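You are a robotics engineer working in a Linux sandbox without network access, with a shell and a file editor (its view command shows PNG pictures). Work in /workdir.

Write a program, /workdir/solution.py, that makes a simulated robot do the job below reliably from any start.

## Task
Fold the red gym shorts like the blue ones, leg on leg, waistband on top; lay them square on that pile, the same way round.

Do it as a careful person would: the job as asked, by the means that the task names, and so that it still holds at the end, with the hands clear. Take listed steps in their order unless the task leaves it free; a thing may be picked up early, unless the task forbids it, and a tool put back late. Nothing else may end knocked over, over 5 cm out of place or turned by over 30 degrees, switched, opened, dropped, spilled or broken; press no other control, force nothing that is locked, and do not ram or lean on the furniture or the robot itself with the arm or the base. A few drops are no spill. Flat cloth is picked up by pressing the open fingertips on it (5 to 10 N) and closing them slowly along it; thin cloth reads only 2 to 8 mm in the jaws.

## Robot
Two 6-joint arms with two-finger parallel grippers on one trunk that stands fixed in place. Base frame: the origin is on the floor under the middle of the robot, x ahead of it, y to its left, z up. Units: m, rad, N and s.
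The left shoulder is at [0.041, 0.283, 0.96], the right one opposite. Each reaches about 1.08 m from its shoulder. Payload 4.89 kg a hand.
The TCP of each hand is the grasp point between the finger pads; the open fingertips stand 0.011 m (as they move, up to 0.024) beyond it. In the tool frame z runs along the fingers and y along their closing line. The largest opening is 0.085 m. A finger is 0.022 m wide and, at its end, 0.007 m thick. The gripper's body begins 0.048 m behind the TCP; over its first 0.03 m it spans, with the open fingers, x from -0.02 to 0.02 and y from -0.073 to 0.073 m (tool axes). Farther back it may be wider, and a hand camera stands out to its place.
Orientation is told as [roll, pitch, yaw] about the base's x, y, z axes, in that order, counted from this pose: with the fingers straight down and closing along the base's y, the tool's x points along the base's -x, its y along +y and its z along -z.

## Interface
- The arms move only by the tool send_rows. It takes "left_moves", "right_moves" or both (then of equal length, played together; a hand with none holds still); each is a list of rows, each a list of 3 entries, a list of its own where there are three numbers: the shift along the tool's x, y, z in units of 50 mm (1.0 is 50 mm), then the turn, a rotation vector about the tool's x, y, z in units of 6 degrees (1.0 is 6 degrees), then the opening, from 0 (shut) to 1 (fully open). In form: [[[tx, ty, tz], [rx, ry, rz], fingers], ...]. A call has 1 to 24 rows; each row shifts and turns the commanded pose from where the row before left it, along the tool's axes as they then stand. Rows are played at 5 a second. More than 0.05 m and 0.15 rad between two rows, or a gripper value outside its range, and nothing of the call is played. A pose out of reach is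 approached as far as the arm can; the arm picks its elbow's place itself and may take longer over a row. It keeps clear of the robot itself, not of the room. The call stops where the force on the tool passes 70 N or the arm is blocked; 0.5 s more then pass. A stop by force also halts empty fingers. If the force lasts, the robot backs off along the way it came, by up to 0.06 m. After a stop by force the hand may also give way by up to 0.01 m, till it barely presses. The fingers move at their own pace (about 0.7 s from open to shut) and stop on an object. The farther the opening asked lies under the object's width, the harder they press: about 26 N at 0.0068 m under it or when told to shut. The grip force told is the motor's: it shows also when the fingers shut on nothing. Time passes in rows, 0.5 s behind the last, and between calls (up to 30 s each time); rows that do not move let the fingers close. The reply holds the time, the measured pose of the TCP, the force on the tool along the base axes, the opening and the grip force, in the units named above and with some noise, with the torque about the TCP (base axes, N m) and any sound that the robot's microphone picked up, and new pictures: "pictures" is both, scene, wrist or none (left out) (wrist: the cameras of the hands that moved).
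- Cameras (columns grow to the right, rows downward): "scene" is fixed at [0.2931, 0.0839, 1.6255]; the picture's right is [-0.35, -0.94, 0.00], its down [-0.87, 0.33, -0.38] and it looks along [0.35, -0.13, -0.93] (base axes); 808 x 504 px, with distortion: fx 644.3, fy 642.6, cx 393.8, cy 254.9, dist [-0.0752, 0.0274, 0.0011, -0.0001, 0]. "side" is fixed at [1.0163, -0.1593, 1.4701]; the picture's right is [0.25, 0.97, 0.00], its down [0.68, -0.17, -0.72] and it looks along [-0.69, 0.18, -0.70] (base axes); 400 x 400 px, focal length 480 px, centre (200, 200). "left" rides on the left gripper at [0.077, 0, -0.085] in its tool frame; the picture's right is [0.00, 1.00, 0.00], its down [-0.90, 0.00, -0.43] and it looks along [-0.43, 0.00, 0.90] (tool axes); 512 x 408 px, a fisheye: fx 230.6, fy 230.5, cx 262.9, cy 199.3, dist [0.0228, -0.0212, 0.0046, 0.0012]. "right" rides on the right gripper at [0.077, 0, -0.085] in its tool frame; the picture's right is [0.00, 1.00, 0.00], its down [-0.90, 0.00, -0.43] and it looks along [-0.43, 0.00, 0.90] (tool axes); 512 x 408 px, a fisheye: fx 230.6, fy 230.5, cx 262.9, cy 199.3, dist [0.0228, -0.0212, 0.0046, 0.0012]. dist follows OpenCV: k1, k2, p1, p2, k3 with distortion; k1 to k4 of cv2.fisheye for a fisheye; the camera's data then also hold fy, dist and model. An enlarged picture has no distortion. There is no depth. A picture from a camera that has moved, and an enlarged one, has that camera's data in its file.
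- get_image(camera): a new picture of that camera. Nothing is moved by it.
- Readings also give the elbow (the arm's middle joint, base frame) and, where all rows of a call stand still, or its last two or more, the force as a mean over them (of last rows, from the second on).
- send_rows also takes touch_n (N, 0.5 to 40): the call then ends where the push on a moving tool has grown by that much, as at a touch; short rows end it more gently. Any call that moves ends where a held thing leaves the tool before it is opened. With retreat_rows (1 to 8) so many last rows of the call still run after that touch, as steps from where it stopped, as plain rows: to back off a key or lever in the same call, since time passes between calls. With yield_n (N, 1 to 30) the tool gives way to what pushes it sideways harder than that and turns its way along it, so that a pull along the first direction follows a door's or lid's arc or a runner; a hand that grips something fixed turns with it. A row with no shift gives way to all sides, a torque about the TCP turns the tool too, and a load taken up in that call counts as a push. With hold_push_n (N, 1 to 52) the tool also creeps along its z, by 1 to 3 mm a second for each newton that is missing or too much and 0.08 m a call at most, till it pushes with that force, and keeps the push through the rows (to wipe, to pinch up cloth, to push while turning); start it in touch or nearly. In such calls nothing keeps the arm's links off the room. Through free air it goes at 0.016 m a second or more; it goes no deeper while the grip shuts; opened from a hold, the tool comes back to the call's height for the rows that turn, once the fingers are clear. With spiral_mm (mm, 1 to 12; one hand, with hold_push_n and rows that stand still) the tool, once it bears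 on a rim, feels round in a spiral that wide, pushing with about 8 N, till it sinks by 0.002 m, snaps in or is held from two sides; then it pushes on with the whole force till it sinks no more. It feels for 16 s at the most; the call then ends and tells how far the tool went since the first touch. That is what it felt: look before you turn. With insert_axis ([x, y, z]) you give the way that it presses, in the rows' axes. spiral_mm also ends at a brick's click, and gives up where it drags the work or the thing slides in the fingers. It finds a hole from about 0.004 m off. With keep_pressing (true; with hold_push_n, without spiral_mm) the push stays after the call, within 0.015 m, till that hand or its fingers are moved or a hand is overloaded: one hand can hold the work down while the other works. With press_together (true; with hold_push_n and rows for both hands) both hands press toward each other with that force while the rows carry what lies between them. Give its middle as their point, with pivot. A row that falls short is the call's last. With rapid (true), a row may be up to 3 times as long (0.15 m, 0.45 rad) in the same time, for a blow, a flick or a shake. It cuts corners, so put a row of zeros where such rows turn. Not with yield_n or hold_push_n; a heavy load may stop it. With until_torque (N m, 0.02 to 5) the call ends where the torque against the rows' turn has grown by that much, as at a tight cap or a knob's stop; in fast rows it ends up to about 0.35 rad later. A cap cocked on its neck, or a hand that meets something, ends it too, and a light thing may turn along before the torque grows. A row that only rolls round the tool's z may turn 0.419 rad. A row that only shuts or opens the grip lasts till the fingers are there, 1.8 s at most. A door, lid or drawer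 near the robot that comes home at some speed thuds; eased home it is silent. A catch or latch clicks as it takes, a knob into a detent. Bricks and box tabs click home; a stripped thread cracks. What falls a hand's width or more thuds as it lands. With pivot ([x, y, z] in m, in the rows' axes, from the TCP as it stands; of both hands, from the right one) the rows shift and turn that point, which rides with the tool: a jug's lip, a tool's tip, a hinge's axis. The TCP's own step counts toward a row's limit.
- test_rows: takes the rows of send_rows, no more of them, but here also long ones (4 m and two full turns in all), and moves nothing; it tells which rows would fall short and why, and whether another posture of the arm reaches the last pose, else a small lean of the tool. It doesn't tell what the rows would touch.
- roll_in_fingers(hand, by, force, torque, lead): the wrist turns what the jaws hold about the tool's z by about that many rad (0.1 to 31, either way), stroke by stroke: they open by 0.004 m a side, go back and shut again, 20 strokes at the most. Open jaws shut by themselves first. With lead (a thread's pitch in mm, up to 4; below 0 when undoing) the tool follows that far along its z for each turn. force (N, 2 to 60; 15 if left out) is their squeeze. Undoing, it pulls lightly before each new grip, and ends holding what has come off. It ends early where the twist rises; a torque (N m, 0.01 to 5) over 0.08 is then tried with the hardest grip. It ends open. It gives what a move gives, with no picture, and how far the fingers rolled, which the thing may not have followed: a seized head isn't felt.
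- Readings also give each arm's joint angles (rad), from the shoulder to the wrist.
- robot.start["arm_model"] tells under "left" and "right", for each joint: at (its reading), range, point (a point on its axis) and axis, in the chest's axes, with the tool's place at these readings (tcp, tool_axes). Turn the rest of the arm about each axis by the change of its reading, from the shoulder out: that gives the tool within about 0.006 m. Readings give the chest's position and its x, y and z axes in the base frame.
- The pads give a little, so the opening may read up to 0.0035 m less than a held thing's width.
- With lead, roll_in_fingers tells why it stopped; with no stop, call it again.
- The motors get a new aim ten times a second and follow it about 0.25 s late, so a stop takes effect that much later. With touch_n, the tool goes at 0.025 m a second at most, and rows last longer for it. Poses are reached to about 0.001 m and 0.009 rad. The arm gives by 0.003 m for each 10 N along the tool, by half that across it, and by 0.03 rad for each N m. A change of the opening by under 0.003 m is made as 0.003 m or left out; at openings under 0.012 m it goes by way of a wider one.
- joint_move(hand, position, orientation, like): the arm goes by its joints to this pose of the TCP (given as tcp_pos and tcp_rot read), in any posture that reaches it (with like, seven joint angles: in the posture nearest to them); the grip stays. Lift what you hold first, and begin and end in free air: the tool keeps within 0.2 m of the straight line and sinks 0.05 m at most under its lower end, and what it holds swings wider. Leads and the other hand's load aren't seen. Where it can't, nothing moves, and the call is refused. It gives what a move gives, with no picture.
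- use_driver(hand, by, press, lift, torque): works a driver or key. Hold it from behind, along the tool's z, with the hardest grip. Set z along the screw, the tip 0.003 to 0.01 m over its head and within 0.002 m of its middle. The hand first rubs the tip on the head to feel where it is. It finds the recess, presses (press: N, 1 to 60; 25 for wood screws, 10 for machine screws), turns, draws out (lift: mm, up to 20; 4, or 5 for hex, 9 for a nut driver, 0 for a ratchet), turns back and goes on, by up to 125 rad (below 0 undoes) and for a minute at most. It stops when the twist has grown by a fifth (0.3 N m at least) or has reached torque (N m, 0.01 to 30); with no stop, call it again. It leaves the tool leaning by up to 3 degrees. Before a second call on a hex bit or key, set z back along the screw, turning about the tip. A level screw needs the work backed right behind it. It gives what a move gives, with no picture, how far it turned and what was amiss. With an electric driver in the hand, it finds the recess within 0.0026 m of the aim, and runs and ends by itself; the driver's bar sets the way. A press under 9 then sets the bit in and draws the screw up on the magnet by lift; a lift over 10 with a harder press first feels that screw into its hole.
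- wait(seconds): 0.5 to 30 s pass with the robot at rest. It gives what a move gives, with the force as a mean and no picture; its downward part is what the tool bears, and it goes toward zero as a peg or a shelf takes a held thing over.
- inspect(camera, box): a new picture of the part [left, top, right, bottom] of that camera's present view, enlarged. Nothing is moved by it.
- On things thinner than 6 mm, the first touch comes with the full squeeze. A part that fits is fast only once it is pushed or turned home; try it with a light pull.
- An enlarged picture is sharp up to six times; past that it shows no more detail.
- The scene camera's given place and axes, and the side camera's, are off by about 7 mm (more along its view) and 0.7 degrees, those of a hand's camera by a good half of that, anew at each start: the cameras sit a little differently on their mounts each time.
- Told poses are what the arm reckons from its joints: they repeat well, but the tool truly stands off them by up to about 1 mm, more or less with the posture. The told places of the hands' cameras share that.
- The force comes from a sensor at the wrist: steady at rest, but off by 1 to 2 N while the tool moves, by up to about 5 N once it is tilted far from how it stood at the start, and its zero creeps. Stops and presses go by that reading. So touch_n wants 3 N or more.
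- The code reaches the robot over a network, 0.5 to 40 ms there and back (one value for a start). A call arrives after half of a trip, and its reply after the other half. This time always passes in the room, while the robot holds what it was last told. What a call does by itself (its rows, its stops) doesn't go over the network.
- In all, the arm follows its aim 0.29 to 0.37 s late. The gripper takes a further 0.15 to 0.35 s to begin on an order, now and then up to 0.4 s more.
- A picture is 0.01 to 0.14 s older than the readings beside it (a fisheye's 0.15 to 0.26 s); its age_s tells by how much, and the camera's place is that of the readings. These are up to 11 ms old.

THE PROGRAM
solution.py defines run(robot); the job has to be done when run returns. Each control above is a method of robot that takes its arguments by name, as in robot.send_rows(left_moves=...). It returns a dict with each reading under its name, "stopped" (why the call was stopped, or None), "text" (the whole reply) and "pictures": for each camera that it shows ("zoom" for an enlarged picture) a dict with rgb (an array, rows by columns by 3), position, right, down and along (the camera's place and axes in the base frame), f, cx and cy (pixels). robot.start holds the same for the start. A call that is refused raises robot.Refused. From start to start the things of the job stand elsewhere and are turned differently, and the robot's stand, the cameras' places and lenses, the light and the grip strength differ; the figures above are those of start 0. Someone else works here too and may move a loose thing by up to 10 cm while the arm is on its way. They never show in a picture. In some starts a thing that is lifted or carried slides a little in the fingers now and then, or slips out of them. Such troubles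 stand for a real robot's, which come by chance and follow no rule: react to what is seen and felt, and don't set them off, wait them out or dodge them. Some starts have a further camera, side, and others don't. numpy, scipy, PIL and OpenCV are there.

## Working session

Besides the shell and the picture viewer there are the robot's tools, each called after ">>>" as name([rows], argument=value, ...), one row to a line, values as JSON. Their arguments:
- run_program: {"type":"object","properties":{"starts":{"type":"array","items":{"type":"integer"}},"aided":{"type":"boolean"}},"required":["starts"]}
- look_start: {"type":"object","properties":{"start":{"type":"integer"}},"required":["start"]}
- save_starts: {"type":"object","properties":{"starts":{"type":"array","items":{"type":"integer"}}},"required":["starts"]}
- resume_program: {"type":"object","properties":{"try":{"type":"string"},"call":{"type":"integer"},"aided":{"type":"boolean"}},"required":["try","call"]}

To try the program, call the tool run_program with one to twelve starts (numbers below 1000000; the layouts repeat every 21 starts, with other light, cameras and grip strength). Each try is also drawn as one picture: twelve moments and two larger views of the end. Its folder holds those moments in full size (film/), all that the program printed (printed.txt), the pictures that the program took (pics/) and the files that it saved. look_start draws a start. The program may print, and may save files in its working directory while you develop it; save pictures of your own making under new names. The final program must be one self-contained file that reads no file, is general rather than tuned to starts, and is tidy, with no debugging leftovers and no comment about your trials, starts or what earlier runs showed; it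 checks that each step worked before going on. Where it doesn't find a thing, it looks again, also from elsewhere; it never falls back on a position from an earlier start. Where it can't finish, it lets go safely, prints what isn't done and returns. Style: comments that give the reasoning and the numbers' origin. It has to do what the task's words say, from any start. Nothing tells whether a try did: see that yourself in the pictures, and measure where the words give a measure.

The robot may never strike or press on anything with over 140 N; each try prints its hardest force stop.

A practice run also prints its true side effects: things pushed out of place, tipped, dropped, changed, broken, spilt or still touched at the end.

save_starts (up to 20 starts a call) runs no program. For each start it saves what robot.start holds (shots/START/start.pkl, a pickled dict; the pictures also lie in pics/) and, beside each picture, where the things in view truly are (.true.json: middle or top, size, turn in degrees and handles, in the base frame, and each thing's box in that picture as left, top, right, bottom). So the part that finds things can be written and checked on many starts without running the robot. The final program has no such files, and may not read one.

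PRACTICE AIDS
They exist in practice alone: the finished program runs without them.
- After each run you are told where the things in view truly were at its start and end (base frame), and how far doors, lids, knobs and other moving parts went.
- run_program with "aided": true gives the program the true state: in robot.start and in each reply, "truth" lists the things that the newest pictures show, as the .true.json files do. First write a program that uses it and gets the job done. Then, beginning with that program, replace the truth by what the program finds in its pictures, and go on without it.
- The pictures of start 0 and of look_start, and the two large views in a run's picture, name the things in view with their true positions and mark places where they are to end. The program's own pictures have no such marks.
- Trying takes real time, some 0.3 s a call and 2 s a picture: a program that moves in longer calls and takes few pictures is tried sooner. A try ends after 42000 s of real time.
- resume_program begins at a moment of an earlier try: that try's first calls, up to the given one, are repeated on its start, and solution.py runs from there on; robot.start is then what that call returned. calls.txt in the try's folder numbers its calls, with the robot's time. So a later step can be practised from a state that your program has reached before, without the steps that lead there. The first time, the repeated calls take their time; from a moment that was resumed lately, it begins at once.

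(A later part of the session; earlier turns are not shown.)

```bash
cd /workdir && cat src/a_base.py
```

```text
from functools import cached_property

import cv2
import numpy as np
from scipy import ndimage
from scipy.optimize import least_squares, minimize
from scipy.spatial import cKDTree
from scipy.spatial.transform import Rotation

HANDS = ("left", "right")
OTHER = {"left": "right", "right": "left"}
SIDE = {"left": 1.0, "right": -1.0}
FINGERS_DOWN = np.diag([-1.0, 1.0, -1.0])  # the tool's axes at roll = pitch = yaw = 0
FULL_OPENING = 0.085
TIP = 0.024  # the shut fingertips stand this far beyond the TCP
AIR = 0.045  # kept between the two arms


class Failed(Exception):
    """The job cannot be finished; the text says what is left undone."""


class Setback(Exception):
    """A step did not work: look again and go on from what is seen."""


# ---------------------------------------------------------------- plane geometry

def unit(v):
    v = np.asarray(v, float)
    return v / np.maximum(np.linalg.norm(v, axis=-1, keepdims=True), 1e-9)


def norm(v):
    return np.linalg.norm(v, axis=-1)


def along(angle):
    return np.stack([np.cos(angle), np.sin(angle)], -1)


def angle_of(v):
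    return np.arctan2(v[..., 1], v[..., 0])


def left_of(v):
    return np.stack([-v[..., 1], v[..., 0]], -1)


def wrap(angle, period=2 * np.pi):
    return (angle + period / 2) % period - period / 2


def placed(points, place):
    """Points of a shape (n, 2) put at one or many places (..., 3: x, y, turn)."""
    points, place = np.asarray(points, float), np.asarray(place, float)
    if points.ndim > 1:
        place = place[..., None, :]
    ex = along(place[..., 2])
    return place[..., :2] + points[..., :1] * ex + points[..., 1:] * left_of(ex)


def unplaced(points, place):
    ex = along(place[2])
    return (np.asarray(points) - place[:2]) @ np.stack([ex, left_of(ex)], -1)


def lack(have, want):
    """A cost that grows with the square of what is missing."""
    return np.maximum(want - have, 0) ** 2


def resampled(polygon, step):
    """Evenly spaced points round a closed polygon."""
    ring = np.vstack([polygon, polygon[:1]])
    run = np.r_[0, np.cumsum(norm(np.diff(ring, axis=0)))]
    at = np.linspace(0, run[-1], max(int(run[-1] / step), 3), endpoint=False)
    return np.stack([np.interp(at, run, ring[:, k]) for k in (0, 1)], -1)


# ---------------------------------------------------------------- pictures

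def project(camera, points):
    """Pixels of base-frame points in a hand's fisheye, and whether each is in clear view."""
    ray = points - camera["position"]
    x, y, z = (ray @ camera[axis] for axis in ("right", "down", "along"))
    radius = np.hypot(x, y) + 1e-12
    angle = np.arctan2(radius, z)
    k, a2 = camera["dist"], angle ** 2
    scale = angle * (1 + a2 * (k[0] + a2 * (k[1] + a2 * (k[2] + a2 * k[3])))) / radius
    u, v = x * scale * camera["f"] + camera["cx"], y * scale * camera["fy"] + camera["cy"]
    rows, columns = camera["rgb"].shape[:2]
    # The lens is black past 1.08 rad. The open fingertips enter the picture at y/z = 0.18 and
    # x/z = +-0.33; between them the view is free down to the palm, at y/z = 0.7.
    clear = (angle < 1.08) & (u > 1) & (u < columns - 2) & (v > 1) & (v < rows - 2)
    clear &= (y < 0.13 * z) | ((np.abs(x) < 0.26 * z) & (y < 0.55 * z))
    return u, v, clear


class Grid:
    """Square cells on a level plane; cell [i, j] lies at corner + (i, j) * cell."""

    def __init__(self, middle, half_size, cell):
        half_size = np.broadcast_to(half_size, 2)
        self.corner, self.cell = np.asarray(middle) - half_size, cell
        self.shape = tuple(np.round(2 * half_size / cell).astype(int))

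    def points(self):
        return self.corner + np.moveaxis(np.indices(self.shape), 0, -1) * self.cell

    def sample(self, values, points):
        index = np.moveaxis((np.asarray(points) - self.corner) / self.cell, -1, 0)
        found = ndimage.map_coordinates(values, index.reshape(2, -1), float, order=1, mode="nearest")
        return found.reshape(index.shape[1:])

    def filled(self, polygon):
        mask = np.zeros(self.shape, np.uint8)
        corners = np.round((polygon - self.corner)[:, ::-1] / self.cell * 16).astype(np.int32)
        return cv2.fillPoly(mask, [corners], 1, shift=4) > 0

    def depth(self, mask):
        """Distance from the mask's edge, positive inside."""
        inside, outside = (cv2.distanceTransform(m.astype(np.uint8), cv2.DIST_L2, 5) for m in (mask, ~mask))
        return np.where(mask, inside - 0.5, 0.5 - outside) * self.cell


class TopView:
    """A picture redrawn as seen from straight above, true to scale at one height."""

    def __init__(self, camera, grid, height):
        self.grid, self.eye, self.height = grid, camera["position"], height
        u, v, self.clear = project(camera, np.dstack([grid.points(), np.full(grid.shape, height)]))
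        smooth = cv2.GaussianBlur(camera["rgb"].astype(np.float32), (0, 0), 0.7)
        self.rgb = cv2.remap(smooth, u.astype(np.float32), v.astype(np.float32), cv2.INTER_LINEAR)

    def red(self):
        # (R - 2G + B) / R is about 0.5 on red cloth and 0 or less on wood and grey, in any light.
        r, g, b = np.moveaxis(self.rgb, -1, 0)
        return self.clear & (r - 2 * g + b > 0.2 * r + 3) & (r > 1.25 * b)

    def blue(self):
        # Navy has green nearer to red than to blue, unlike the arms' pale blue caps or teal paint.
        r, g, b = np.moveaxis(self.rgb, -1, 0)
        return self.clear & (b - r > 0.17 * b + 3) & (b - g > 0.9 * (g - r)) & (b - g > 0.12 * b)

    def yellowness(self):
        r, g, b = np.moveaxis(self.rgb, -1, 0)
        return (np.minimum(r, g) - b) / (g + 10)


class Patch:
    """The largest connected piece of a mask in a top view."""

    def __init__(self, view, mask):
        self.view, self.grid = view, view.grid
        labels, count = ndimage.label(ndimage.binary_opening(mask))
        self.area = 0.0
        if count == 0:
            return
        self.mask = ndimage.binary_fill_holes(labels == 1 + np.argmax(np.bincount(labels.ravel())[1:]))
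        self.points = self.grid.points()[self.mask]
        self.area = len(self.points) * self.grid.cell ** 2
        self.middle = self.points.mean(0)
        self.depth = self.grid.depth(self.mask)
        rim = cv2.findContours(self.mask.astype(np.uint8), cv2.RETR_EXTERNAL, cv2.CHAIN_APPROX_NONE)[0][0]
        rim = ndimage.gaussian_filter1d(rim[:, 0, ::-1] * self.grid.cell, 1.0, axis=0, mode="wrap")
        self.outline = resampled(self.grid.corner + rim, 0.004)
        hidden = ~ndimage.binary_erosion(view.clear, iterations=2)
        self.whole = not (hidden & self.mask).any()

    def inside(self, points):
        return self.grid.sample(self.depth, points)

    def inward(self, point, radius=0.04):
        """The way from a point of the outline into the patch."""
        return unit(self.points[norm(self.points - point) < radius].mean(0) - point)

    def corners(self, arm=0.035, widest=2.3):
        """Jutting corners as (point, angle between the outline's two sides), sharpest first."""
        k = int(arm / 0.004)
        before, after = (np.roll(self.outline, s, 0) - self.outline for s in (k, -k))
        angle = (angle_of(before) - angle_of(after)) % (2 * np.pi)
        sharpest = (angle == ndimage.minimum_filter1d(angle, k + 1, mode="wrap")) & (angle < widest)
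        return sorted(zip(self.outline[sharpest], angle[sharpest]), key=lambda corner: corner[1])


# ---------------------------------------------------------------- arms

def pose_at(xy, z, yaw, lean=(0.0, 0.0)):
    """A pose is x, y, z of the shut fingertips, a yaw and a lean (the level way that the fingers
    slant, as long as the slant's angle)."""
    return np.array([xy[0], xy[1], z, yaw, lean[0], lean[1]], float)


def raised(pose, by):
    return pose + [0, 0, by, 0, 0, 0]


def shorter(opening):
    """How much shorter open fingers are than shut ones: they swing on links of 0.057 m."""
    return 0.057 - np.sqrt(0.057 ** 2 - (opening / 2 - 0.006) ** 2)


def skew_of(pair):
    """How far the line between the hands' points is turned from side by side."""
    return wrap(angle_of(pair["left"] - pair["right"]) - np.pi / 2)


def finger_axis(lean):
    angle = norm(lean)[..., None]
    return np.concatenate([np.sinc(angle / np.pi) * lean, -np.cos(angle)], -1)


def tool_axes(pose):
    slant = np.stack([pose[..., 5], -pose[..., 4], 0 * pose[..., 4]], -1)
    spin = pose[..., 3:4] * [0, 0, 1.0]
    return (Rotation.from_rotvec(slant) * Rotation.from_rotvec(spin)).as_matrix() @ FINGERS_DOWN


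class Arm:
    """Reach and shape of one arm, elbow up, from the link sizes in the robot's own model."""

    # From the fingertips, in the tool's axes: flange, palm, fingers, both knuckles and the camera.
    HAND = np.array([(0, 0, -0.19), (0, 0, -0.12), (0, 0, -0.02), (0, 0.04, -0.085), (0, -0.04, -0.085),
                     (0.077, 0, -0.115)])
    RADII = np.array([0.06] * 8 + [0.05, 0.045, 0.025, 0.03, 0.03, 0.03])

    def __init__(self, hand, start):
        model = start["arm_model"][hand]
        point, across = np.array(model["point"]), np.array(model["axis"][1])
        flat = point - np.outer(point @ across, across)
        self.foot = point[0] + start["chest position"]
        self.upper, self.fore = norm(flat[3] - flat[1]), norm(flat[4] - flat[3])
        self.offset = (point[0] - point[5]) @ across
        self.knuckle, to_tcp = np.abs(np.array(model["axis"][5:]) @ (model["tcp"] - point[5]))
        self.hand = to_tcp + TIP
        self.span = self.upper + self.fore - 0.008  # short of a straight elbow, where the joints race

    def heading(self, xy):
        return angle_of(np.asarray(xy)[..., :2] - self.foot[:2])

    def swivel(self, xy):
        """The way the arm's plane runs with the wrist over xy; the wrist's roll is counted from it."""
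        distance = np.maximum(norm(np.asarray(xy)[..., :2] - self.foot[:2]), abs(self.offset))
        return self.heading(xy) + np.arcsin(self.offset / distance)

    def _wrist(self, pose):
        fingers = finger_axis(pose[..., 4:])
        centre = pose[..., :3] - self.hand * fingers
        turn = self.swivel(centre)
        across = np.stack([-np.sin(turn), np.cos(turn), 0 * turn], -1)
        inner = centre - self.knuckle * unit(np.cross(fingers, across))
        return inner + self.offset * across, inner, centre

    def slack(self, pose):
        """Reach to spare in a pose."""
        return self.span - norm(self._wrist(pose)[0] - self.foot)

    def spare(self, xy, z, slant):
        """Level reach to spare at many points, with the fingers slanting outward by that angle."""
        rise = z + self.hand * np.cos(slant) - self.knuckle * np.sin(slant) - self.foot[2]
        out = np.sqrt(self.span ** 2 - rise ** 2) + self.hand * np.sin(slant) + self.knuckle * np.cos(slant)
        return np.hypot(out, self.offset) - norm(xy - self.foot[:2])

    def reaching(self, poses):
        """The poses with the fingers slanted outward just as far as it takes to reach them, and with
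        the wrist's roll kept within its range of 3.05 rad."""
        poses = np.array(poses, float)
        out = along(self.heading(poses))
        for _ in range(40):
            short = np.where(norm(poses[:, 4:]) < 1.1, -self.slack(poses), 0)
            if short.max() < 0.0005:
                break
            poses[:, 4:] += np.clip(short / self.hand, 0, 0.1)[:, None] * out
        swivel = self.swivel(poses)
        poses[:, 3] = np.clip(poses[:, 3], swivel - 2.85, swivel + 2.85)
        return poses

    def balls(self, pose):
        """Centres of balls (of RADII) that cover the forearm, the wrist, the hand and its camera."""
        wrist, inner, centre = self._wrist(pose)
        span = np.minimum(norm(wrist - self.foot), self.upper + self.fore - 1e-4)[..., None]
        line = unit(wrist - self.foot)
        ahead = (self.upper ** 2 - self.fore ** 2 + span ** 2) / (2 * span)
        up = unit([0, 0, 1.0] - line * line[..., 2:])
        elbow = self.foot + ahead * line + np.sqrt(np.maximum(self.upper ** 2 - ahead ** 2, 0)) * up
        hand = pose[..., None, :3] + self.HAND @ np.swapaxes(tool_axes(pose), -1, -2)
        return np.concatenate([np.linspace(elbow, wrist, 6, axis=-2), np.stack([inner, centre], -2), hand], -2)


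class Body:
    """Moves the two hands through poses in the base frame and keeps the latest readings."""

    def __init__(self, robot):
        self.robot, self.reading = robot, robot.start
        self.arm = {hand: Arm(hand, robot.start) for hand in HANDS}
        self.opening = {hand: FULL_OPENING for hand in HANDS}

    def axes(self, hand):
        return Rotation.from_euler("xyz", self.reading[hand + "_tcp_rot"]).as_matrix() @ FINGERS_DOWN

    def pose(self, hand):
        axes = self.axes(hand)
        position = self.reading[hand + "_tcp_pos"] + TIP * axes[:, 2]
        pose = pose_at(position, position[2], 0.0, unit(axes[:2, 2]) * np.arccos(min(-axes[2, 2], 1.0)))
        spin = FINGERS_DOWN @ tool_axes(pose).T @ axes @ FINGERS_DOWN
        pose[3] = self.wound(hand, position, angle_of(spin[:2, 0]))
        return pose

    def wound(self, hand, xy, yaw, period=2 * np.pi):
        """That yaw as the wrist reaches it; with a period of pi, the nearer of the jaws' two ways."""
        swivel = self.arm[hand].swivel(xy)
        return swivel + wrap(yaw - swivel, period)

    def width(self, hand):
        return self.reading[hand + "_grip_width"]

    def holds(self, hand):
        """One layer of the cloth reads 1.7 mm in the shut jaws, and empty jaws read 0."""
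        return self.opening[hand] == 0 and self.width(hand) > 0.0007

    def gap(self, left, right):
        """The air between the two arms."""
        return self._gaps(self.arm["left"].balls(left), self.arm["right"].balls(right)).min((-1, -2))

    @staticmethod
    def _gaps(a, b):
        return norm(a[..., :, None, :] - b[..., None, :, :]) - Arm.RADII - Arm.RADII[:, None]

    def parted(self, left, right):
        """Two series of poses with the hands slanted as little and as smoothly as gives them reach
        and air, and keeps their knuckles and cameras higher than their fingertips."""
        arms = [self.arm[hand] for hand in HANDS]
        poses = np.array([arm.reaching(path) for arm, path in zip(arms, (left, right))])
        nudges = 1e-5 * np.eye(5, 4, -1).reshape(5, 2, 1, 2)

        def cost(flat):
            more = flat.reshape(2, -1, 2)
            tried = (poses + np.pad(more + nudges, [(0, 0)] * 3 + [(4, 0)])).swapaxes(0, 1).reshape(2, -1, 6)
            balls = [arm.balls(path) for arm, path in zip(arms, tried)]
            amiss = lack(self._gaps(*balls), AIR).sum((1, 2))
            for arm, path, ball in zip(arms, tried, balls):
                amiss += 5 * lack(arm.slack(path), 0) + lack(ball[:, -3:, 2] - path[:, 2:3], 0.02).sum(1)
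            each = 2000 * amiss.reshape(5, -1) + ((more + nudges) ** 2).sum((1, 3))
            steps = np.diff(more, axis=1, prepend=more[:, :1], append=more[:, -1:])
            slope = ((each[1:] - each[0]) / 1e-5).reshape(2, 2, -1).swapaxes(1, 2) - 20 * np.diff(steps, axis=1)
            return each[0].sum() + 10 * (steps ** 2).sum(), slope.ravel()

        if self.gap(*poses).min() < AIR:
            more = minimize(cost, np.zeros(poses[..., 4:].size), jac=True, method="L-BFGS-B", options={"maxiter": 60}).x
            poses[..., 4:] += more.reshape(2, -1, 2)
        return {hand: arm.reaching(path) for hand, arm, path in zip(HANDS, arms, poses)}

    def send(self, rows, **options):
        self.reading = self.robot.send_rows(**{hand + "_moves": r for hand, r in rows.items()}, **options)
        return self.reading["stopped"]

    def still(self, hand, count):
        return [[[0.0] * 3, [0.0] * 3, self.opening[hand] / FULL_OPENING]] * count

    def grip(self, hands, opening):
        self.opening.update({hand: opening for hand in hands})
        self.send({hand: self.still(hand, 1) for hand in hands})

    def trace(self, ways):
        """Close-set, reachable poses from where the hands are through their waypoints."""
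        paths = {}
        for hand, way in ways.items():
            stops = np.vstack([self.pose(hand), way])
            legs = [np.linspace(a, b, max(40 // len(way), 10), endpoint=False) for a, b in zip(stops, stops[1:])]
            paths[hand] = self.arm[hand].reaching(np.vstack(legs + [stops[-1:]])[1:])
        if len(paths) == 2:
            paths = self.parted(**paths)
        return {hand: np.vstack([self.pose(hand), path]) for hand, path in paths.items()}

    def move(self, ways, speed=0.22, pause=0, settle=0, **options):
        """Take the hands together through their waypoints at about that speed (m/s), easing in and
        out, with so many still rows before and after. Returns why the move was stopped, or None."""
        rapid = speed > 0.24  # plain rows: 0.05 m and 0.15 rad each, five a second
        paths = self.trace(ways)
        effort = 1e-6
        for path in paths.values():
            step = np.diff(path, axis=0)
            effort = np.maximum(effort, norm(step[:, :3]) / (speed / 5))
            effort = np.maximum(effort, (np.abs(step[:, 3]) + norm(step[:, 4:])) / (0.3 if rapid else 0.135))
        run = np.r_[0, np.cumsum(effort)]
        shares = np.r_[0.5, np.ones(max(int(np.ceil(run[-1] - 1.3)), 0)), 0.6, 0.2]
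        at = np.cumsum(shares) / shares.sum() * run[-1]
        rows = {}
        for hand, path in paths.items():
            poses = np.vstack([path[0], np.stack([np.interp(at, run, column) for column in path.T], -1)])
            axes = tool_axes(poses)
            back = axes[:-1].transpose(0, 2, 1)
            shifts = (back @ np.diff(poses[:, :3] - TIP * axes[:, :, 2], axis=0)[..., None])[..., 0] / 0.05
            turns = Rotation.from_matrix(back @ axes[1:]).as_rotvec(degrees=True) / 6
            fingers = self.opening[hand] / FULL_OPENING
            moving = [[s.tolist(), t.tolist(), fingers] for s, t in zip(shifts, turns)]
            rows[hand] = self.still(hand, pause) + moving + self.still(hand, settle)
        if rapid:
            options["rapid"] = True
        for first in range(0, pause + len(at) + settle, 24):
            stopped = self.send({hand: r[first:first + 24] for hand, r in rows.items()}, **options)
            if stopped:
                return stopped
        return None
```

```bash
cd /workdir && cat src/b2_pattern.py
```

```text
# ---------------------------------------------------------------- the shorts' cut

# Measured on the flat shorts. In their own frame the middle of the waist is the origin and the legs run along -x.
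WAIST, HEM, LENGTH, RISE = 0.188, 0.298, 0.462, 0.283  # half widths; lengths to the hems and to the crotch
BAND = 0.04  # the waistband's stitch line runs this far from the edge, a hem's only 0.025 m
FLAP, HIP = 0.265, 0.27  # on the blue shorts: from the waist to the cross fold, and the width there
HALF = np.array([(0, 0), (0, WAIST), (-BAND, 0.192), (-0.09, 0.22), (-0.16, 0.248), (-FLAP, HIP), (-LENGTH, HEM),
                 (-LENGTH, 0.056), (-0.305, 0.018), (-RISE, 0)])
OPEN = np.vstack([HALF, HALF[-2:0:-1] * [1, -1]])
FOLDED = np.array([(0, 0), (0, WAIST), (-BAND, 0.192), (LENGTH - 2 * FLAP, 0.208), (LENGTH - 2 * FLAP, HEM),
                   (-FLAP, HIP), (-FLAP, 0)])


class Fit:
    """A shape laid over a patch as well as it goes: its place and how far the outlines differ."""

    def __init__(self, patch, shape, guess=None):
        self.patch, self.shape = patch, shape
        self.grid = Grid((-0.25, 0), 0.6, 0.003)
        mask = self.grid.filled(shape)
        self.depth, rim, seen = self.grid.depth(mask), resampled(shape, 0.012), patch.outline[::3]

        def gaps(place):
            return np.r_[patch.inside(placed(rim, place)), self.grid.sample(self.depth, unplaced(seen, place))]

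        guesses = [guess]
        if guess is None:
            middle = self.grid.points()[mask].mean(0)
            guesses = [np.r_[patch.middle - placed(middle, (0, 0, turn)), turn] for turn in np.arange(24) * np.pi / 12]
            guesses = sorted(guesses, key=lambda place: np.abs(gaps(place)).mean())[:6]
        best = min((least_squares(gaps, place, loss="soft_l1", f_scale=0.004, x_scale=(1, 1, 4), max_nfev=25)
                    for place in guesses), key=lambda result: result.cost)
        self.place, self.mean, self.worst = best.x, np.abs(best.fun).mean(), np.abs(best.fun).max()
        self.cover = patch.area / (mask.sum() * self.grid.cell ** 2)

    def at(self, points):
        return placed(points, self.place)

    def way(self, direction):
        return placed(unit(direction), (0, 0, self.place[2]))

    def corner(self, point, outward):
        """The patch's own corner near that corner of the shape."""
        outline = self.patch.outline
        distance = norm(outline - self.at(point))
        near = outline[distance < distance.min() + 0.05]
        return near[np.argmax(near @ self.way(outward))]

    def edge(self, point, outward):
        """Where the patch's own edge crosses the line through that point of the shape."""
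        line = self.at(point) + np.arange(-0.06, 0.06, 0.001)[:, None] * self.way(outward)
        return line[np.argmin(np.abs(self.patch.inside(line)))]


def waistband(patch):
    """The two ends of the stretch of the outline that has the waistband's stitch line beside it,
    and how much of that line shows."""
    outline, step, count = patch.outline, 0.004, len(patch.outline)
    rim = ndimage.gaussian_filter1d(outline, 1.5, axis=0, mode="wrap")
    inward = left_of(unit(np.roll(rim, -6, 0) - np.roll(rim, 6, 0)))
    depths = np.arange(0.008, 0.072, 0.002)
    light = patch.grid.sample(np.log(patch.view.rgb[..., 0] + 1), rim[:, None] + depths[:, None] * inward[:, None])
    light = ndimage.gaussian_filter1d(light, 2.5, axis=0, mode="wrap")
    # A stitch line is darker than the cloth 6 mm to either side; the shadow of a fold is one-sided.
    dark = np.minimum(light[:, :-6], light[:, 6:]) - light[:, 3:-3]
    shows = np.clip(dark[:, np.abs(depths[3:-3] - BAND + 0.002) < 0.007].max(1) / 0.02, 0, 1)
    run = np.r_[0, np.cumsum(np.tile(shows, 2))] * step
    corners = [(np.argmin(norm(outline - point)), np.pi - angle) for point, angle in patch.corners(0.03, 2.8)]
    best = (-np.inf, None, 0.0)
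    for first, first_bend in corners:
        for last, last_bend in corners:
            length = (last - first) % count
            if 0.15 < length * step < 2 * WAIST + 0.05 and norm(outline[first] - outline[last]) > 0.85 * length * step:
                shown = run[first + length] - run[first]
                score = shown - 0.25 * length * step + 0.03 * (first_bend + last_bend)
                if score > best[0]:
                    best = (score, outline[[first, last]], shown)
    return best[1:]
```

```bash
cd /workdir && cat src/b_bench.py
```

```text
# ---------------------------------------------------------------- table, eyes and fingers

PINCH_OPENING = 0.04  # gathers a pleat 20 mm high, about half the length of a finger pad
HOVER = 0.14  # fingertips this far over the table clear the crumpled shorts (0.11 m high)
PILE_HEIGHT = 0.036  # the tray's floor and two folded shorts
TRAY = np.array([0.16, 0.175])  # half sizes: its rim stands out by 26 mm round the pile


class Bench:
    """Knows the table and the pile on it; looks at the cloth, pinches it, strokes it and lets it go."""

    def __init__(self, robot):
        self.robot, self.body = robot, Body(robot)
        self.arm = self.body.arm
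        self.lens = {hand: self._in_tool_frame(hand, robot.start["pictures"][hand]) for hand in HANDS}
        self.mount_error = {hand: np.zeros(3) for hand in HANDS}
        self.map = Grid((0.8, 0.0), (0.65, 1.4), 0.008)  # all that the arms can reach
        self.top = None  # the table's height
        self.table = None  # on the map: how far inside the table's edge
        self.pile = None  # the place of the top blue shorts
        self.pile_seen = False  # from near
        self.side = None  # the sign of y on which they have their side seam
        self.pushed = 0.0  # how far the robot has pushed the tray along that y

    def _in_tool_frame(self, hand, camera):
        axes = self.body.axes(hand)
        lens = dict(camera, **{axis: camera[axis] @ axes for axis in ("right", "down", "along")})
        lens["position"] = (camera["position"] - self.body.reading[hand + "_tcp_pos"]) @ axes
        return lens

    def picture(self, hand):
        camera = self.robot.get_image(camera=hand)["pictures"][hand]
        return dict(camera, position=camera["position"] + self.body.axes(hand) @ self.mount_error[hand])

    # ---- room

    def on_table(self, points):
        return self.map.sample(self.table, points)

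    def tray_middle(self, pushed):
        return placed((-FLAP / 2, self.side * HEM / 2 + pushed - self.pushed), self.pile)

    def off_tray(self, points, pushed=None):
        """How far outside the tray the points lie, as it stands or once it is pushed that far."""
        middle = self.tray_middle(self.pushed if pushed is None else pushed)
        beyond = np.abs(unplaced(points, np.r_[middle, self.pile[2]])) - TRAY
        return norm(np.maximum(beyond, 0)) + np.minimum(beyond.max(-1), 0)

    def room(self, points, pushed=None):
        """How far inside the free part of the table the points lie."""
        return np.minimum(self.on_table(points), self.off_tray(points, pushed))

    def spare(self, hand, points, height=0.0, slant=0.45):
        """Room for a hand over these points: within its reach and 0.33 m clear of the trunk's axis."""
        return np.minimum(self.arm[hand].spare(points, self.top + height, slant), points[..., 0] - 0.33)

    def duet(self, left, right, height=0.0, slant=0.45, roughly=False):
        """Room for both hands over these points at once: reach to spare and, unless roughly, air
        between the arms when the wrists lean apart a little."""
        spots, across = {"left": left, "right": right}, unit(left - right)
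        reach = np.minimum(*(self.spare(hand, spots[hand], height, slant) for hand in HANDS))
        if roughly:
            return reach
        poses = {}
        for hand in HANDS:
            height_and_yaw = np.tile((self.top + height, -SIDE[hand]), (len(left), 1))
            poses[hand] = self.arm[hand].reaching(np.c_[spots[hand], height_and_yaw, -0.25 * SIDE[hand] * across])
        return np.minimum(reach, self.body.gap(**poses) - AIR)

    def share(self, one, other):
        """Which hands take two points, and with how much room."""
        pairs = np.array([one, other]), np.array([other, one])
        rooms = self.duet(*pairs, slant=0.7)
        crossed = np.abs(skew_of(dict(zip(HANDS, pairs)))) > 2.3
        best = np.argmax(rooms - crossed)
        return (HANDS, HANDS[::-1])[best], rooms[best]

    def nearest_hand(self, point):
        return min(HANDS, key=lambda hand: norm(point - self.arm[hand].foot[:2]))

    # ---- moving about

    def rest(self, hand):
        return pose_at((0.42, 0.58 * SIDE[hand]), self.arm[hand].foot[2] + 0.2, 0.0)

    def clash(self, ways):
        """Whether on these ways the arms would come too near to each other, or a slanted hand's
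        knuckles or camera to the table."""
        paths = self.body.trace(ways)
        if min(self.arm[hand].balls(path[1:])[:, -3:, 2].min() for hand, path in paths.items()) < self.top + 0.027:
            return True
        left, right = (paths[hand][::2] if hand in ways else self.body.pose(hand)[None] for hand in HANDS)
        gaps = self.body.gap(left, right)
        return gaps.min() < min(AIR / 2, gaps[0] - 0.005)

    def travel(self, goals, settle=0):
        """Bring empty hands to their goals, by way of their rest if they are in each other's way.
        Tells whether they got there."""
        ways = {hand: [goal] for hand, goal in goals.items()}
        if self.clash(ways):
            aside = {hand: [self.rest(hand)] for hand in HANDS if not self.body.holds(hand)}
            if self.clash({**aside, **ways}):
                self.body.move(aside, speed=0.45)
            else:
                ways = {**aside, **ways}
            if self.clash(ways):
                return False
        self.body.move(ways, speed=0.45, settle=settle)
        return self.arrived(goals)

    def arrived(self, goals):
        return all(norm(self.body.pose(hand)[:3] - goal[:3]) < 0.025 for hand, goal in goals.items())

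    # ---- looking

    def viewpoint(self, points, hands):
        """The hand and pose that see all these points of the table from the nearest and steepest."""
        middle = (points.min(0) + points.max(0)) / 2
        spots = np.c_[points, np.full(len(points), self.top)]
        best = (np.inf, None, None)
        for hand in hands:
            heading = self.arm[hand].heading(middle)
            back, ahead, height, turn, slant = (a.reshape(-1, 1) for a in np.meshgrid(
                (0, 0.08, 0.16, 0.26, 0.45), (-0.04, 0.02, 0.08), np.arange(HOVER, 0.7, 0.06),
                np.linspace(-1.5, 1.5, 7), (0, 0.2, 0.4)))
            yaw = heading + turn
            xy = middle - back * along(heading) + ahead * along(yaw[:, 0])
            poses = np.hstack([xy, self.top + height, yaw, slant * along(heading)])
            poses = poses[(self.arm[hand].slack(poses) > 0) & (poses[:, 0] > 0.35)]
            if not len(poses):
                continue
            axes = tool_axes(poses)
            tcp = poses[:, :3] - TIP * axes[:, :, 2]
            clear = project(self.lens[hand], (spots - tcp[:, None]) @ axes)[2]
            eye = tcp + axes @ self.lens[hand]["position"] - [*middle, self.top]
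            now = self.body.pose(hand)
            cost = 20 * (1 - clear.mean(1)) + eye[:, 2] + norm(eye[:, :2]) / eye[:, 2]
            cost += 0.1 * norm(poses[:, :3] - now[:3]) + 0.02 * np.abs(poses[:, 3] - now[3])
            other = self.body.pose(OTHER[hand]) if self.body.holds(OTHER[hand]) else self.rest(OTHER[hand])
            cost += 200 * np.maximum(AIR + 0.03 - self.body.gap(**{hand: poses, OTHER[hand]: other}), 0)
            if cost.min() < best[0]:
                best = (cost.min(), hand, poses[np.argmin(cost)])
        return best[1:]

    def view(self, points, margin, height=0.004):
        """A top view, by an empty hand's camera, of these points and a margin round them."""
        ring = (np.reshape(points, (-1, 1, 2)) + margin * along(np.arange(8) * np.pi / 4)).reshape(-1, 2)
        ring = resampled(cv2.convexHull(ring.astype(np.float32))[:, 0].astype(float), 0.05)
        empty = [hand for hand in HANDS if not self.body.holds(hand)]
        hand, pose = self.viewpoint(ring, empty)
        if hand is None:
            raise Setback("no hand's camera can get to that part of the table")
        self.body.opening.update(dict.fromkeys(empty, FULL_OPENING))
        # Two still rows and the call's own 0.5 s cover the arm's lag (0.37 s) and the picture's age (0.26 s).
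        self.travel({**{idle: self.rest(idle) for idle in empty}, hand: pose}, settle=2)
        grid = Grid((ring.min(0) + ring.max(0)) / 2, np.ptp(ring, axis=0) / 2 + 0.15, 0.002)
        return TopView(self.picture(hand), grid, self.top + height)

    def find(self, colour, points, margin=0.05, height=0.004):
        """The patch of that colour expected round these points; looks again until it is seen whole."""
        for _ in range(4):
            view = self.view(points, margin, height)
            patch = Patch(view, colour(view) & (self.on_table(view.grid.points()) > -0.06))
            if patch.area > 0.015 and patch.whole:
                break
            points, margin = (patch.outline, 0.1) if patch.area > 0.015 else (points, margin + 0.2)
        if patch.area < 0.015:  # a third of what the shorts cover in a tight heap
            raise Failed(f"the {colour.__name__} shorts are not to be seen on the table")
        return patch

    def calibrate(self, hand, target):
        """Find how far a hand's camera is off. It looks at the shorts twice from one spot, turned half
        round: its error turns with it, whatever the shape of what it sees."""
        arm, grid = self.arm[hand], Grid(target, 0.35, 0.002)
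        eye = target + min(arm.spare(target, self.top + 0.36, 0.0) - 0.08, 0) * along(arm.heading(target))
        self.body.opening[hand] = FULL_OPENING
        for _ in range(3):
            views, turns = [], []
            for yaw in arm.heading(eye) + np.array([-0.5, 0.5]) * np.pi:
                pose = pose_at(eye + self.lens[hand]["position"][0] * along(yaw), self.top + 0.36, yaw)
                if not self.travel({hand: pose, OTHER[hand]: self.rest(OTHER[hand])}, settle=2):
                    return
                views.append(TopView(self.picture(hand), grid, self.top + 0.02))
                turns.append(self.body.axes(hand)[:2, :2])
            both = grid.depth(views[0].clear & views[1].clear)
            first, second = (Patch(view, view.red()) for view in views)
            rim = first.outline[grid.sample(both, first.outline) > 0.03] if min(first.area, second.area) > 0.005 else []
            if len(rim) < 60:
                return
            fit = least_squares(lambda shift: second.inside(rim + shift), (0.001, 0.001), loss="soft_l1", f_scale=0.002)
            print("calibrate", hand, fit.x, np.abs(fit.fun).mean(), len(rim))  # DEV
            self.mount_error[hand][:2] += np.linalg.solve(turns[0] - turns[1], fit.x)
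            if norm(fit.x) < 0.004:  # repeated until the two views agree, in case the shorts were moved meanwhile
                return

    def survey(self):
        """Find the table, its height, the pile and the red shorts; returns the shorts' patch."""
        for ahead, aside, slant in ((0.56, 0.3, 0.2), (0.75, 0.35, 0.4), (0.5, 0.6, 0.1)):
            height = self.arm["left"].foot[2] + 0.35  # as high as upright fingers get
            self.body.move({hand: [pose_at((ahead, aside * SIDE[hand]), height, 0.0, (slant, 0.0))]
                            for hand in HANDS}, speed=0.45, settle=2)
            cameras = [self.picture(hand) for hand in HANDS]
            views = [TopView(camera, self.map, height - 0.55) for camera in cameras]
            heaps = [Patch(view, view.red()) for view in views]
            if min(heap.area for heap in heaps) > 0.015:
                break
        else:
            raise Failed("the red shorts are not to be seen")
        # The two sight lines to the heap cross a little above the table; a touch then gives its height.
        rays = [np.r_[heap.middle, view.height] - view.eye for heap, view in zip(heaps, views)]
        lengths = np.linalg.lstsq(np.stack([rays[0], -rays[1]], 1), views[1].eye - views[0].eye, rcond=None)[0]
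        self.top = (views[0].eye + lengths[0] * rays[0])[2] - 0.02
        self.feel_table(self.chart(cameras))
        return self.chart(cameras)

    def chart(self, cameras):
        """Map the table top and the pile on it; returns the red patch."""
        views = [TopView(camera, self.map, self.top) for camera in cameras]
        seen = views[0].clear | views[1].clear

        def agreed(masks):
            """What both cameras put at the same place lies at the table's height."""
            return seen & np.all([mask | ~view.clear for mask, view in zip(masks, views)], 0)

        heap = Patch(views[0], agreed([view.red() for view in views]))
        tops = []
        for view in views:
            beside = view.clear & ~view.red() & (heap.depth < -0.02) & (heap.depth > -0.1)
            hue, light = view.yellowness(), view.rgb[..., 0]
            wood = (hue > 0.6 * np.median(hue[beside])) & (light > 0.6 * np.median(light[beside]))
            tops.append(wood | view.red())
        wood = Patch(views[0], ndimage.binary_opening(agreed(tops), iterations=3))
        self.table = self.map.depth(self.map.filled(cv2.convexHull(wood.outline.astype(np.float32))[:, 0]))
        pile = Patch(views[0], agreed([view.blue() for view in views]) & (self.table > -0.1))
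        if pile.area < 0.015:
            pile = self.find(TopView.blue, wood.outline)
        self.fit_pile(pile)
        return heap

    def fit_pile(self, patch):
        fits = {side: Fit(patch, FOLDED * [1, side]) for side in (1, -1)}
        self.side = min(fits, key=lambda side: fits[side].mean)
        self.pile = fits[self.side].place
        print("pile", self.side, self.pile.round(3), [round(f.mean, 4) for f in fits.values()])  # DEV

    def look_at_pile(self):
        """Measure the pile's place anew, unless the red shorts hide part of it."""
        patch = self.find(TopView.blue, placed(FOLDED * [1, self.side], self.pile), 0.06, PILE_HEIGHT)
        if not self.pile_seen or (patch.view.red() & (patch.depth > -0.008)).sum() < 30:
            self.fit_pile(patch)
            self.pile_seen = True

    def feel_table(self, heap):
        hand, points = self.nearest_hand(heap.middle), self.map.points()
        clearance = np.minimum.reduce([self.room(points), -heap.depth, self.spare(hand, points, slant=0.0) + 0.05])
        spot = points.reshape(-1, 2)[np.argmax(np.minimum(clearance, 0.12) - 0.05 * norm(points - heap.middle))]
        yaw = self.arm[hand].heading(spot)
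        self.body.opening[hand] = PINCH_OPENING
        self.travel({hand: pose_at(spot, self.top + HOVER, yaw)})
        self.body.move({hand: [pose_at(spot, self.top + 0.04, yaw)]})
        if not self.body.move({hand: [pose_at(spot, self.top - 0.07, yaw)]}, touch_n=5):
            raise Failed("the table is not where it was seen")
        self.top = self.body.pose(hand)[2] + shorter(PINCH_OPENING)
        self.lift([hand])

    # ---- touching

    def push_plan(self, start, end):
        """The hand, its opening and its poses (before the rim, at the end, drawn back) that slide the
        tray's middle from start to end. Both open fingertips push, so that it goes straight; where the
        hand has to tilt so that one would miss the 12 mm rim, they are shut and the camera is turned up."""
        way, rim = unit(end - start), unit(left_of(end - start))
        points = start + (np.r_[-0.035, norm(end - start) - [0, 0.02]] - TRAY[1] - 0.011)[:, None] * way  # half a finger
        hand = max(HANDS, key=lambda hand: self.spare(hand, points).min())
        arm, short = self.arm[hand], -self.spare(hand, points, slant=0.0).min()
        nearer = np.clip(short, 0, 0.02) * np.sign(rim @ (arm.foot[:2] - start)) * rim
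        yaw = self.body.wound(hand, points[0], angle_of(way), np.pi)
        poses = np.array([pose_at(point + nearer, self.top + 0.004 - shorter(FULL_OPENING), yaw) for point in points])
        for _ in range(8):  # a slant about the closing line adds reach and keeps the fingertips level
            outward = np.sign((poses[:, :2] - arm.foot[:2]) @ way)[:, None] * way
            poses += (arm.slack(poses) < 0)[:, None] * np.c_[np.tile((0, 0, 0.0005, 0), (3, 1)), 0.05 * outward]
        if arm.slack(poses).min() > -0.012:
            return hand, FULL_OPENING, poses
        yaw = self.body.wound(hand, points[0], arm.heading(points[0]) + np.pi)
        return hand, 0.0, arm.reaching([pose_at(point, self.top + 0.009, yaw) for point in points])

    def can_push(self, start, end):
        """Pushed at one point, the tray swerves more and more, so that will do only for a short way."""
        _, opening, poses = self.push_plan(start, end)
        return opening > 0 or (norm(end - start) < 0.11 and norm(poses[:, 4:]).max() < 0.8)

    def push_tray(self, pushed):
        """Slide the tray sideways until it is that far from where it stood."""
        body, start, end = self.body, self.tray_middle(self.pushed), self.tray_middle(pushed)
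        hand, opening, (first, last, clear) = self.push_plan(start, end)
        body.opening[hand] = opening
        stopped = (not self.travel({hand: raised(first, HOVER)})
                   or body.move({hand: [raised(first, PILE_HEIGHT + 0.01)]})
                   or body.move({hand: [first]}, touch_n=12))
        if not stopped:
            stopped = body.move({hand: [last, clear]}, speed=0.12)
            self.pile, self.pushed = self.pile + np.r_[end - start, 0], pushed
        self.lift([hand])
        if stopped:
            raise Setback("the tray could not be pushed")

    def stance(self, points, closing, turn=None):
        """Poses with both fingertips on the table at these points, closing as nearly along these
        angles as reach and the other arm allow. The tips stay level only if a hand slants about its
        closing line. Each wrist keeps room to roll by its turn afterwards."""
        body, choices, costs = self.body, {}, {}
        for hand, point in points.items():
            skew, slant = (a.ravel() for a in np.meshgrid(np.linspace(-1.5, 1.5, 31), np.linspace(-0.6, 0.8, 29)))
            lead = turn[hand] / 2 if turn else 0.0
            yaw = body.wound(hand, point, closing[hand] + np.pi / 2 + skew + lead, np.pi) - lead
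            z = self.top + 0.011 * np.abs(np.sin(slant))  # a slanted finger stands on its edge
            choices[hand] = np.c_[np.tile(point, (len(z), 1)), z, yaw, slant[:, None] * along(yaw)]
            costs[hand] = 2 * skew ** 2 + slant ** 2 + 1e5 * lack(self.arm[hand].slack(choices[hand]), 0.005)
            costs[hand] += np.abs(yaw - self.arm[hand].swivel(point)) > 2.8
        poses = {hand: body.pose(hand) for hand in HANDS if body.holds(hand)}
        for weight in (0, 30, 100, 300, 1000, 10000):  # rising, so that both hands give way alike
            for hand in points:
                cost = costs[hand]
                if weight and len(poses) == 2 and body.gap(**poses) < AIR:
                    cost = cost + weight * lack(body.gap(**{**poses, hand: choices[hand]}), AIR + 0.005)
                    poses[hand] = choices[hand][np.argmin(cost)]
                poses.setdefault(hand, choices[hand][np.argmin(cost)])
        return {hand: poses[hand] for hand in points}

    def pinch(self, poses, opening, force):
        """Press the open fingertips on the cloth and shut them. A hand that got less than a full
        layer (1.3 mm) lets go again. Tells whether all hold it."""
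        body = self.body
        body.opening.update(dict.fromkeys(poses, opening))
        if not self.travel({hand: raised(pose, HOVER) for hand, pose in poses.items()}):
            return False
        by_tray = [hand for hand, pose in poses.items() if self.off_tray(pose[:2]) < opening / 2]
        down = {hand: [raised(pose, PILE_HEIGHT + 0.02 if hand in by_tray else 0.008)] for hand, pose in poses.items()}
        if not body.move(down, speed=0.18):
            for hand in by_tray:
                body.move({hand: [poses[hand]]}, touch_n=4)
            rows = {hand: body.still(hand, 4) for hand in poses}
            body.opening.update(dict.fromkeys(poses, 0.0))
            body.send({hand: rows[hand] + body.still(hand, 1) for hand in poses}, hold_push_n=force)
        missed = [hand for hand in poses if not body.holds(hand) or body.width(hand) < 0.0013]
        if missed:
            self.let_go(missed)
        return not missed

    def rub(self, paths, force):
        """Draw the fingertips over the table along these poses, pressing with that force. A hand with
        only one pose holds the cloth down meanwhile. The fingers stay apart, lest they catch it."""
        body, count = self.body, max(map(len, paths.values()))
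        sliding = [hand for hand, path in paths.items() if len(path) > 1]
        paths = body.parted(**{hand: raised(np.broadcast_to(path, (count, 6)), 0.008) for hand, path in paths.items()})
        body.opening.update(dict.fromkeys(HANDS, 0.025))
        if not self.travel({hand: raised(path[0], 0.08) for hand, path in paths.items()}) or self.clash(paths):
            return
        stopped = body.move({hand: path[:1] for hand, path in paths.items()}, speed=0.18)
        for hand in HANDS:
            if hand not in sliding and not stopped:
                stopped = body.send({hand: body.still(hand, 3)}, hold_push_n=12, keep_pressing=True)
        if not stopped:
            body.move({hand: paths[hand][1:] for hand in sliding}, speed=0.11, pause=3, hold_push_n=force)
        self.lift(HANDS)

    def lift(self, hands):
        """Raise empty hands clear of the cloth. Leaving it may end the call, so there is a second go."""
        for _ in range(2):
            poses = {hand: self.body.pose(hand) for hand in hands}
            if not self.body.move({hand: [raised(pose, max(self.top + HOVER - pose[2], 0.03))]
                                   for hand, pose in poses.items()}):
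                return

    def let_go(self, hands, opening=PINCH_OPENING):
        self.body.grip(hands, opening)
        self.lift(hands)
```

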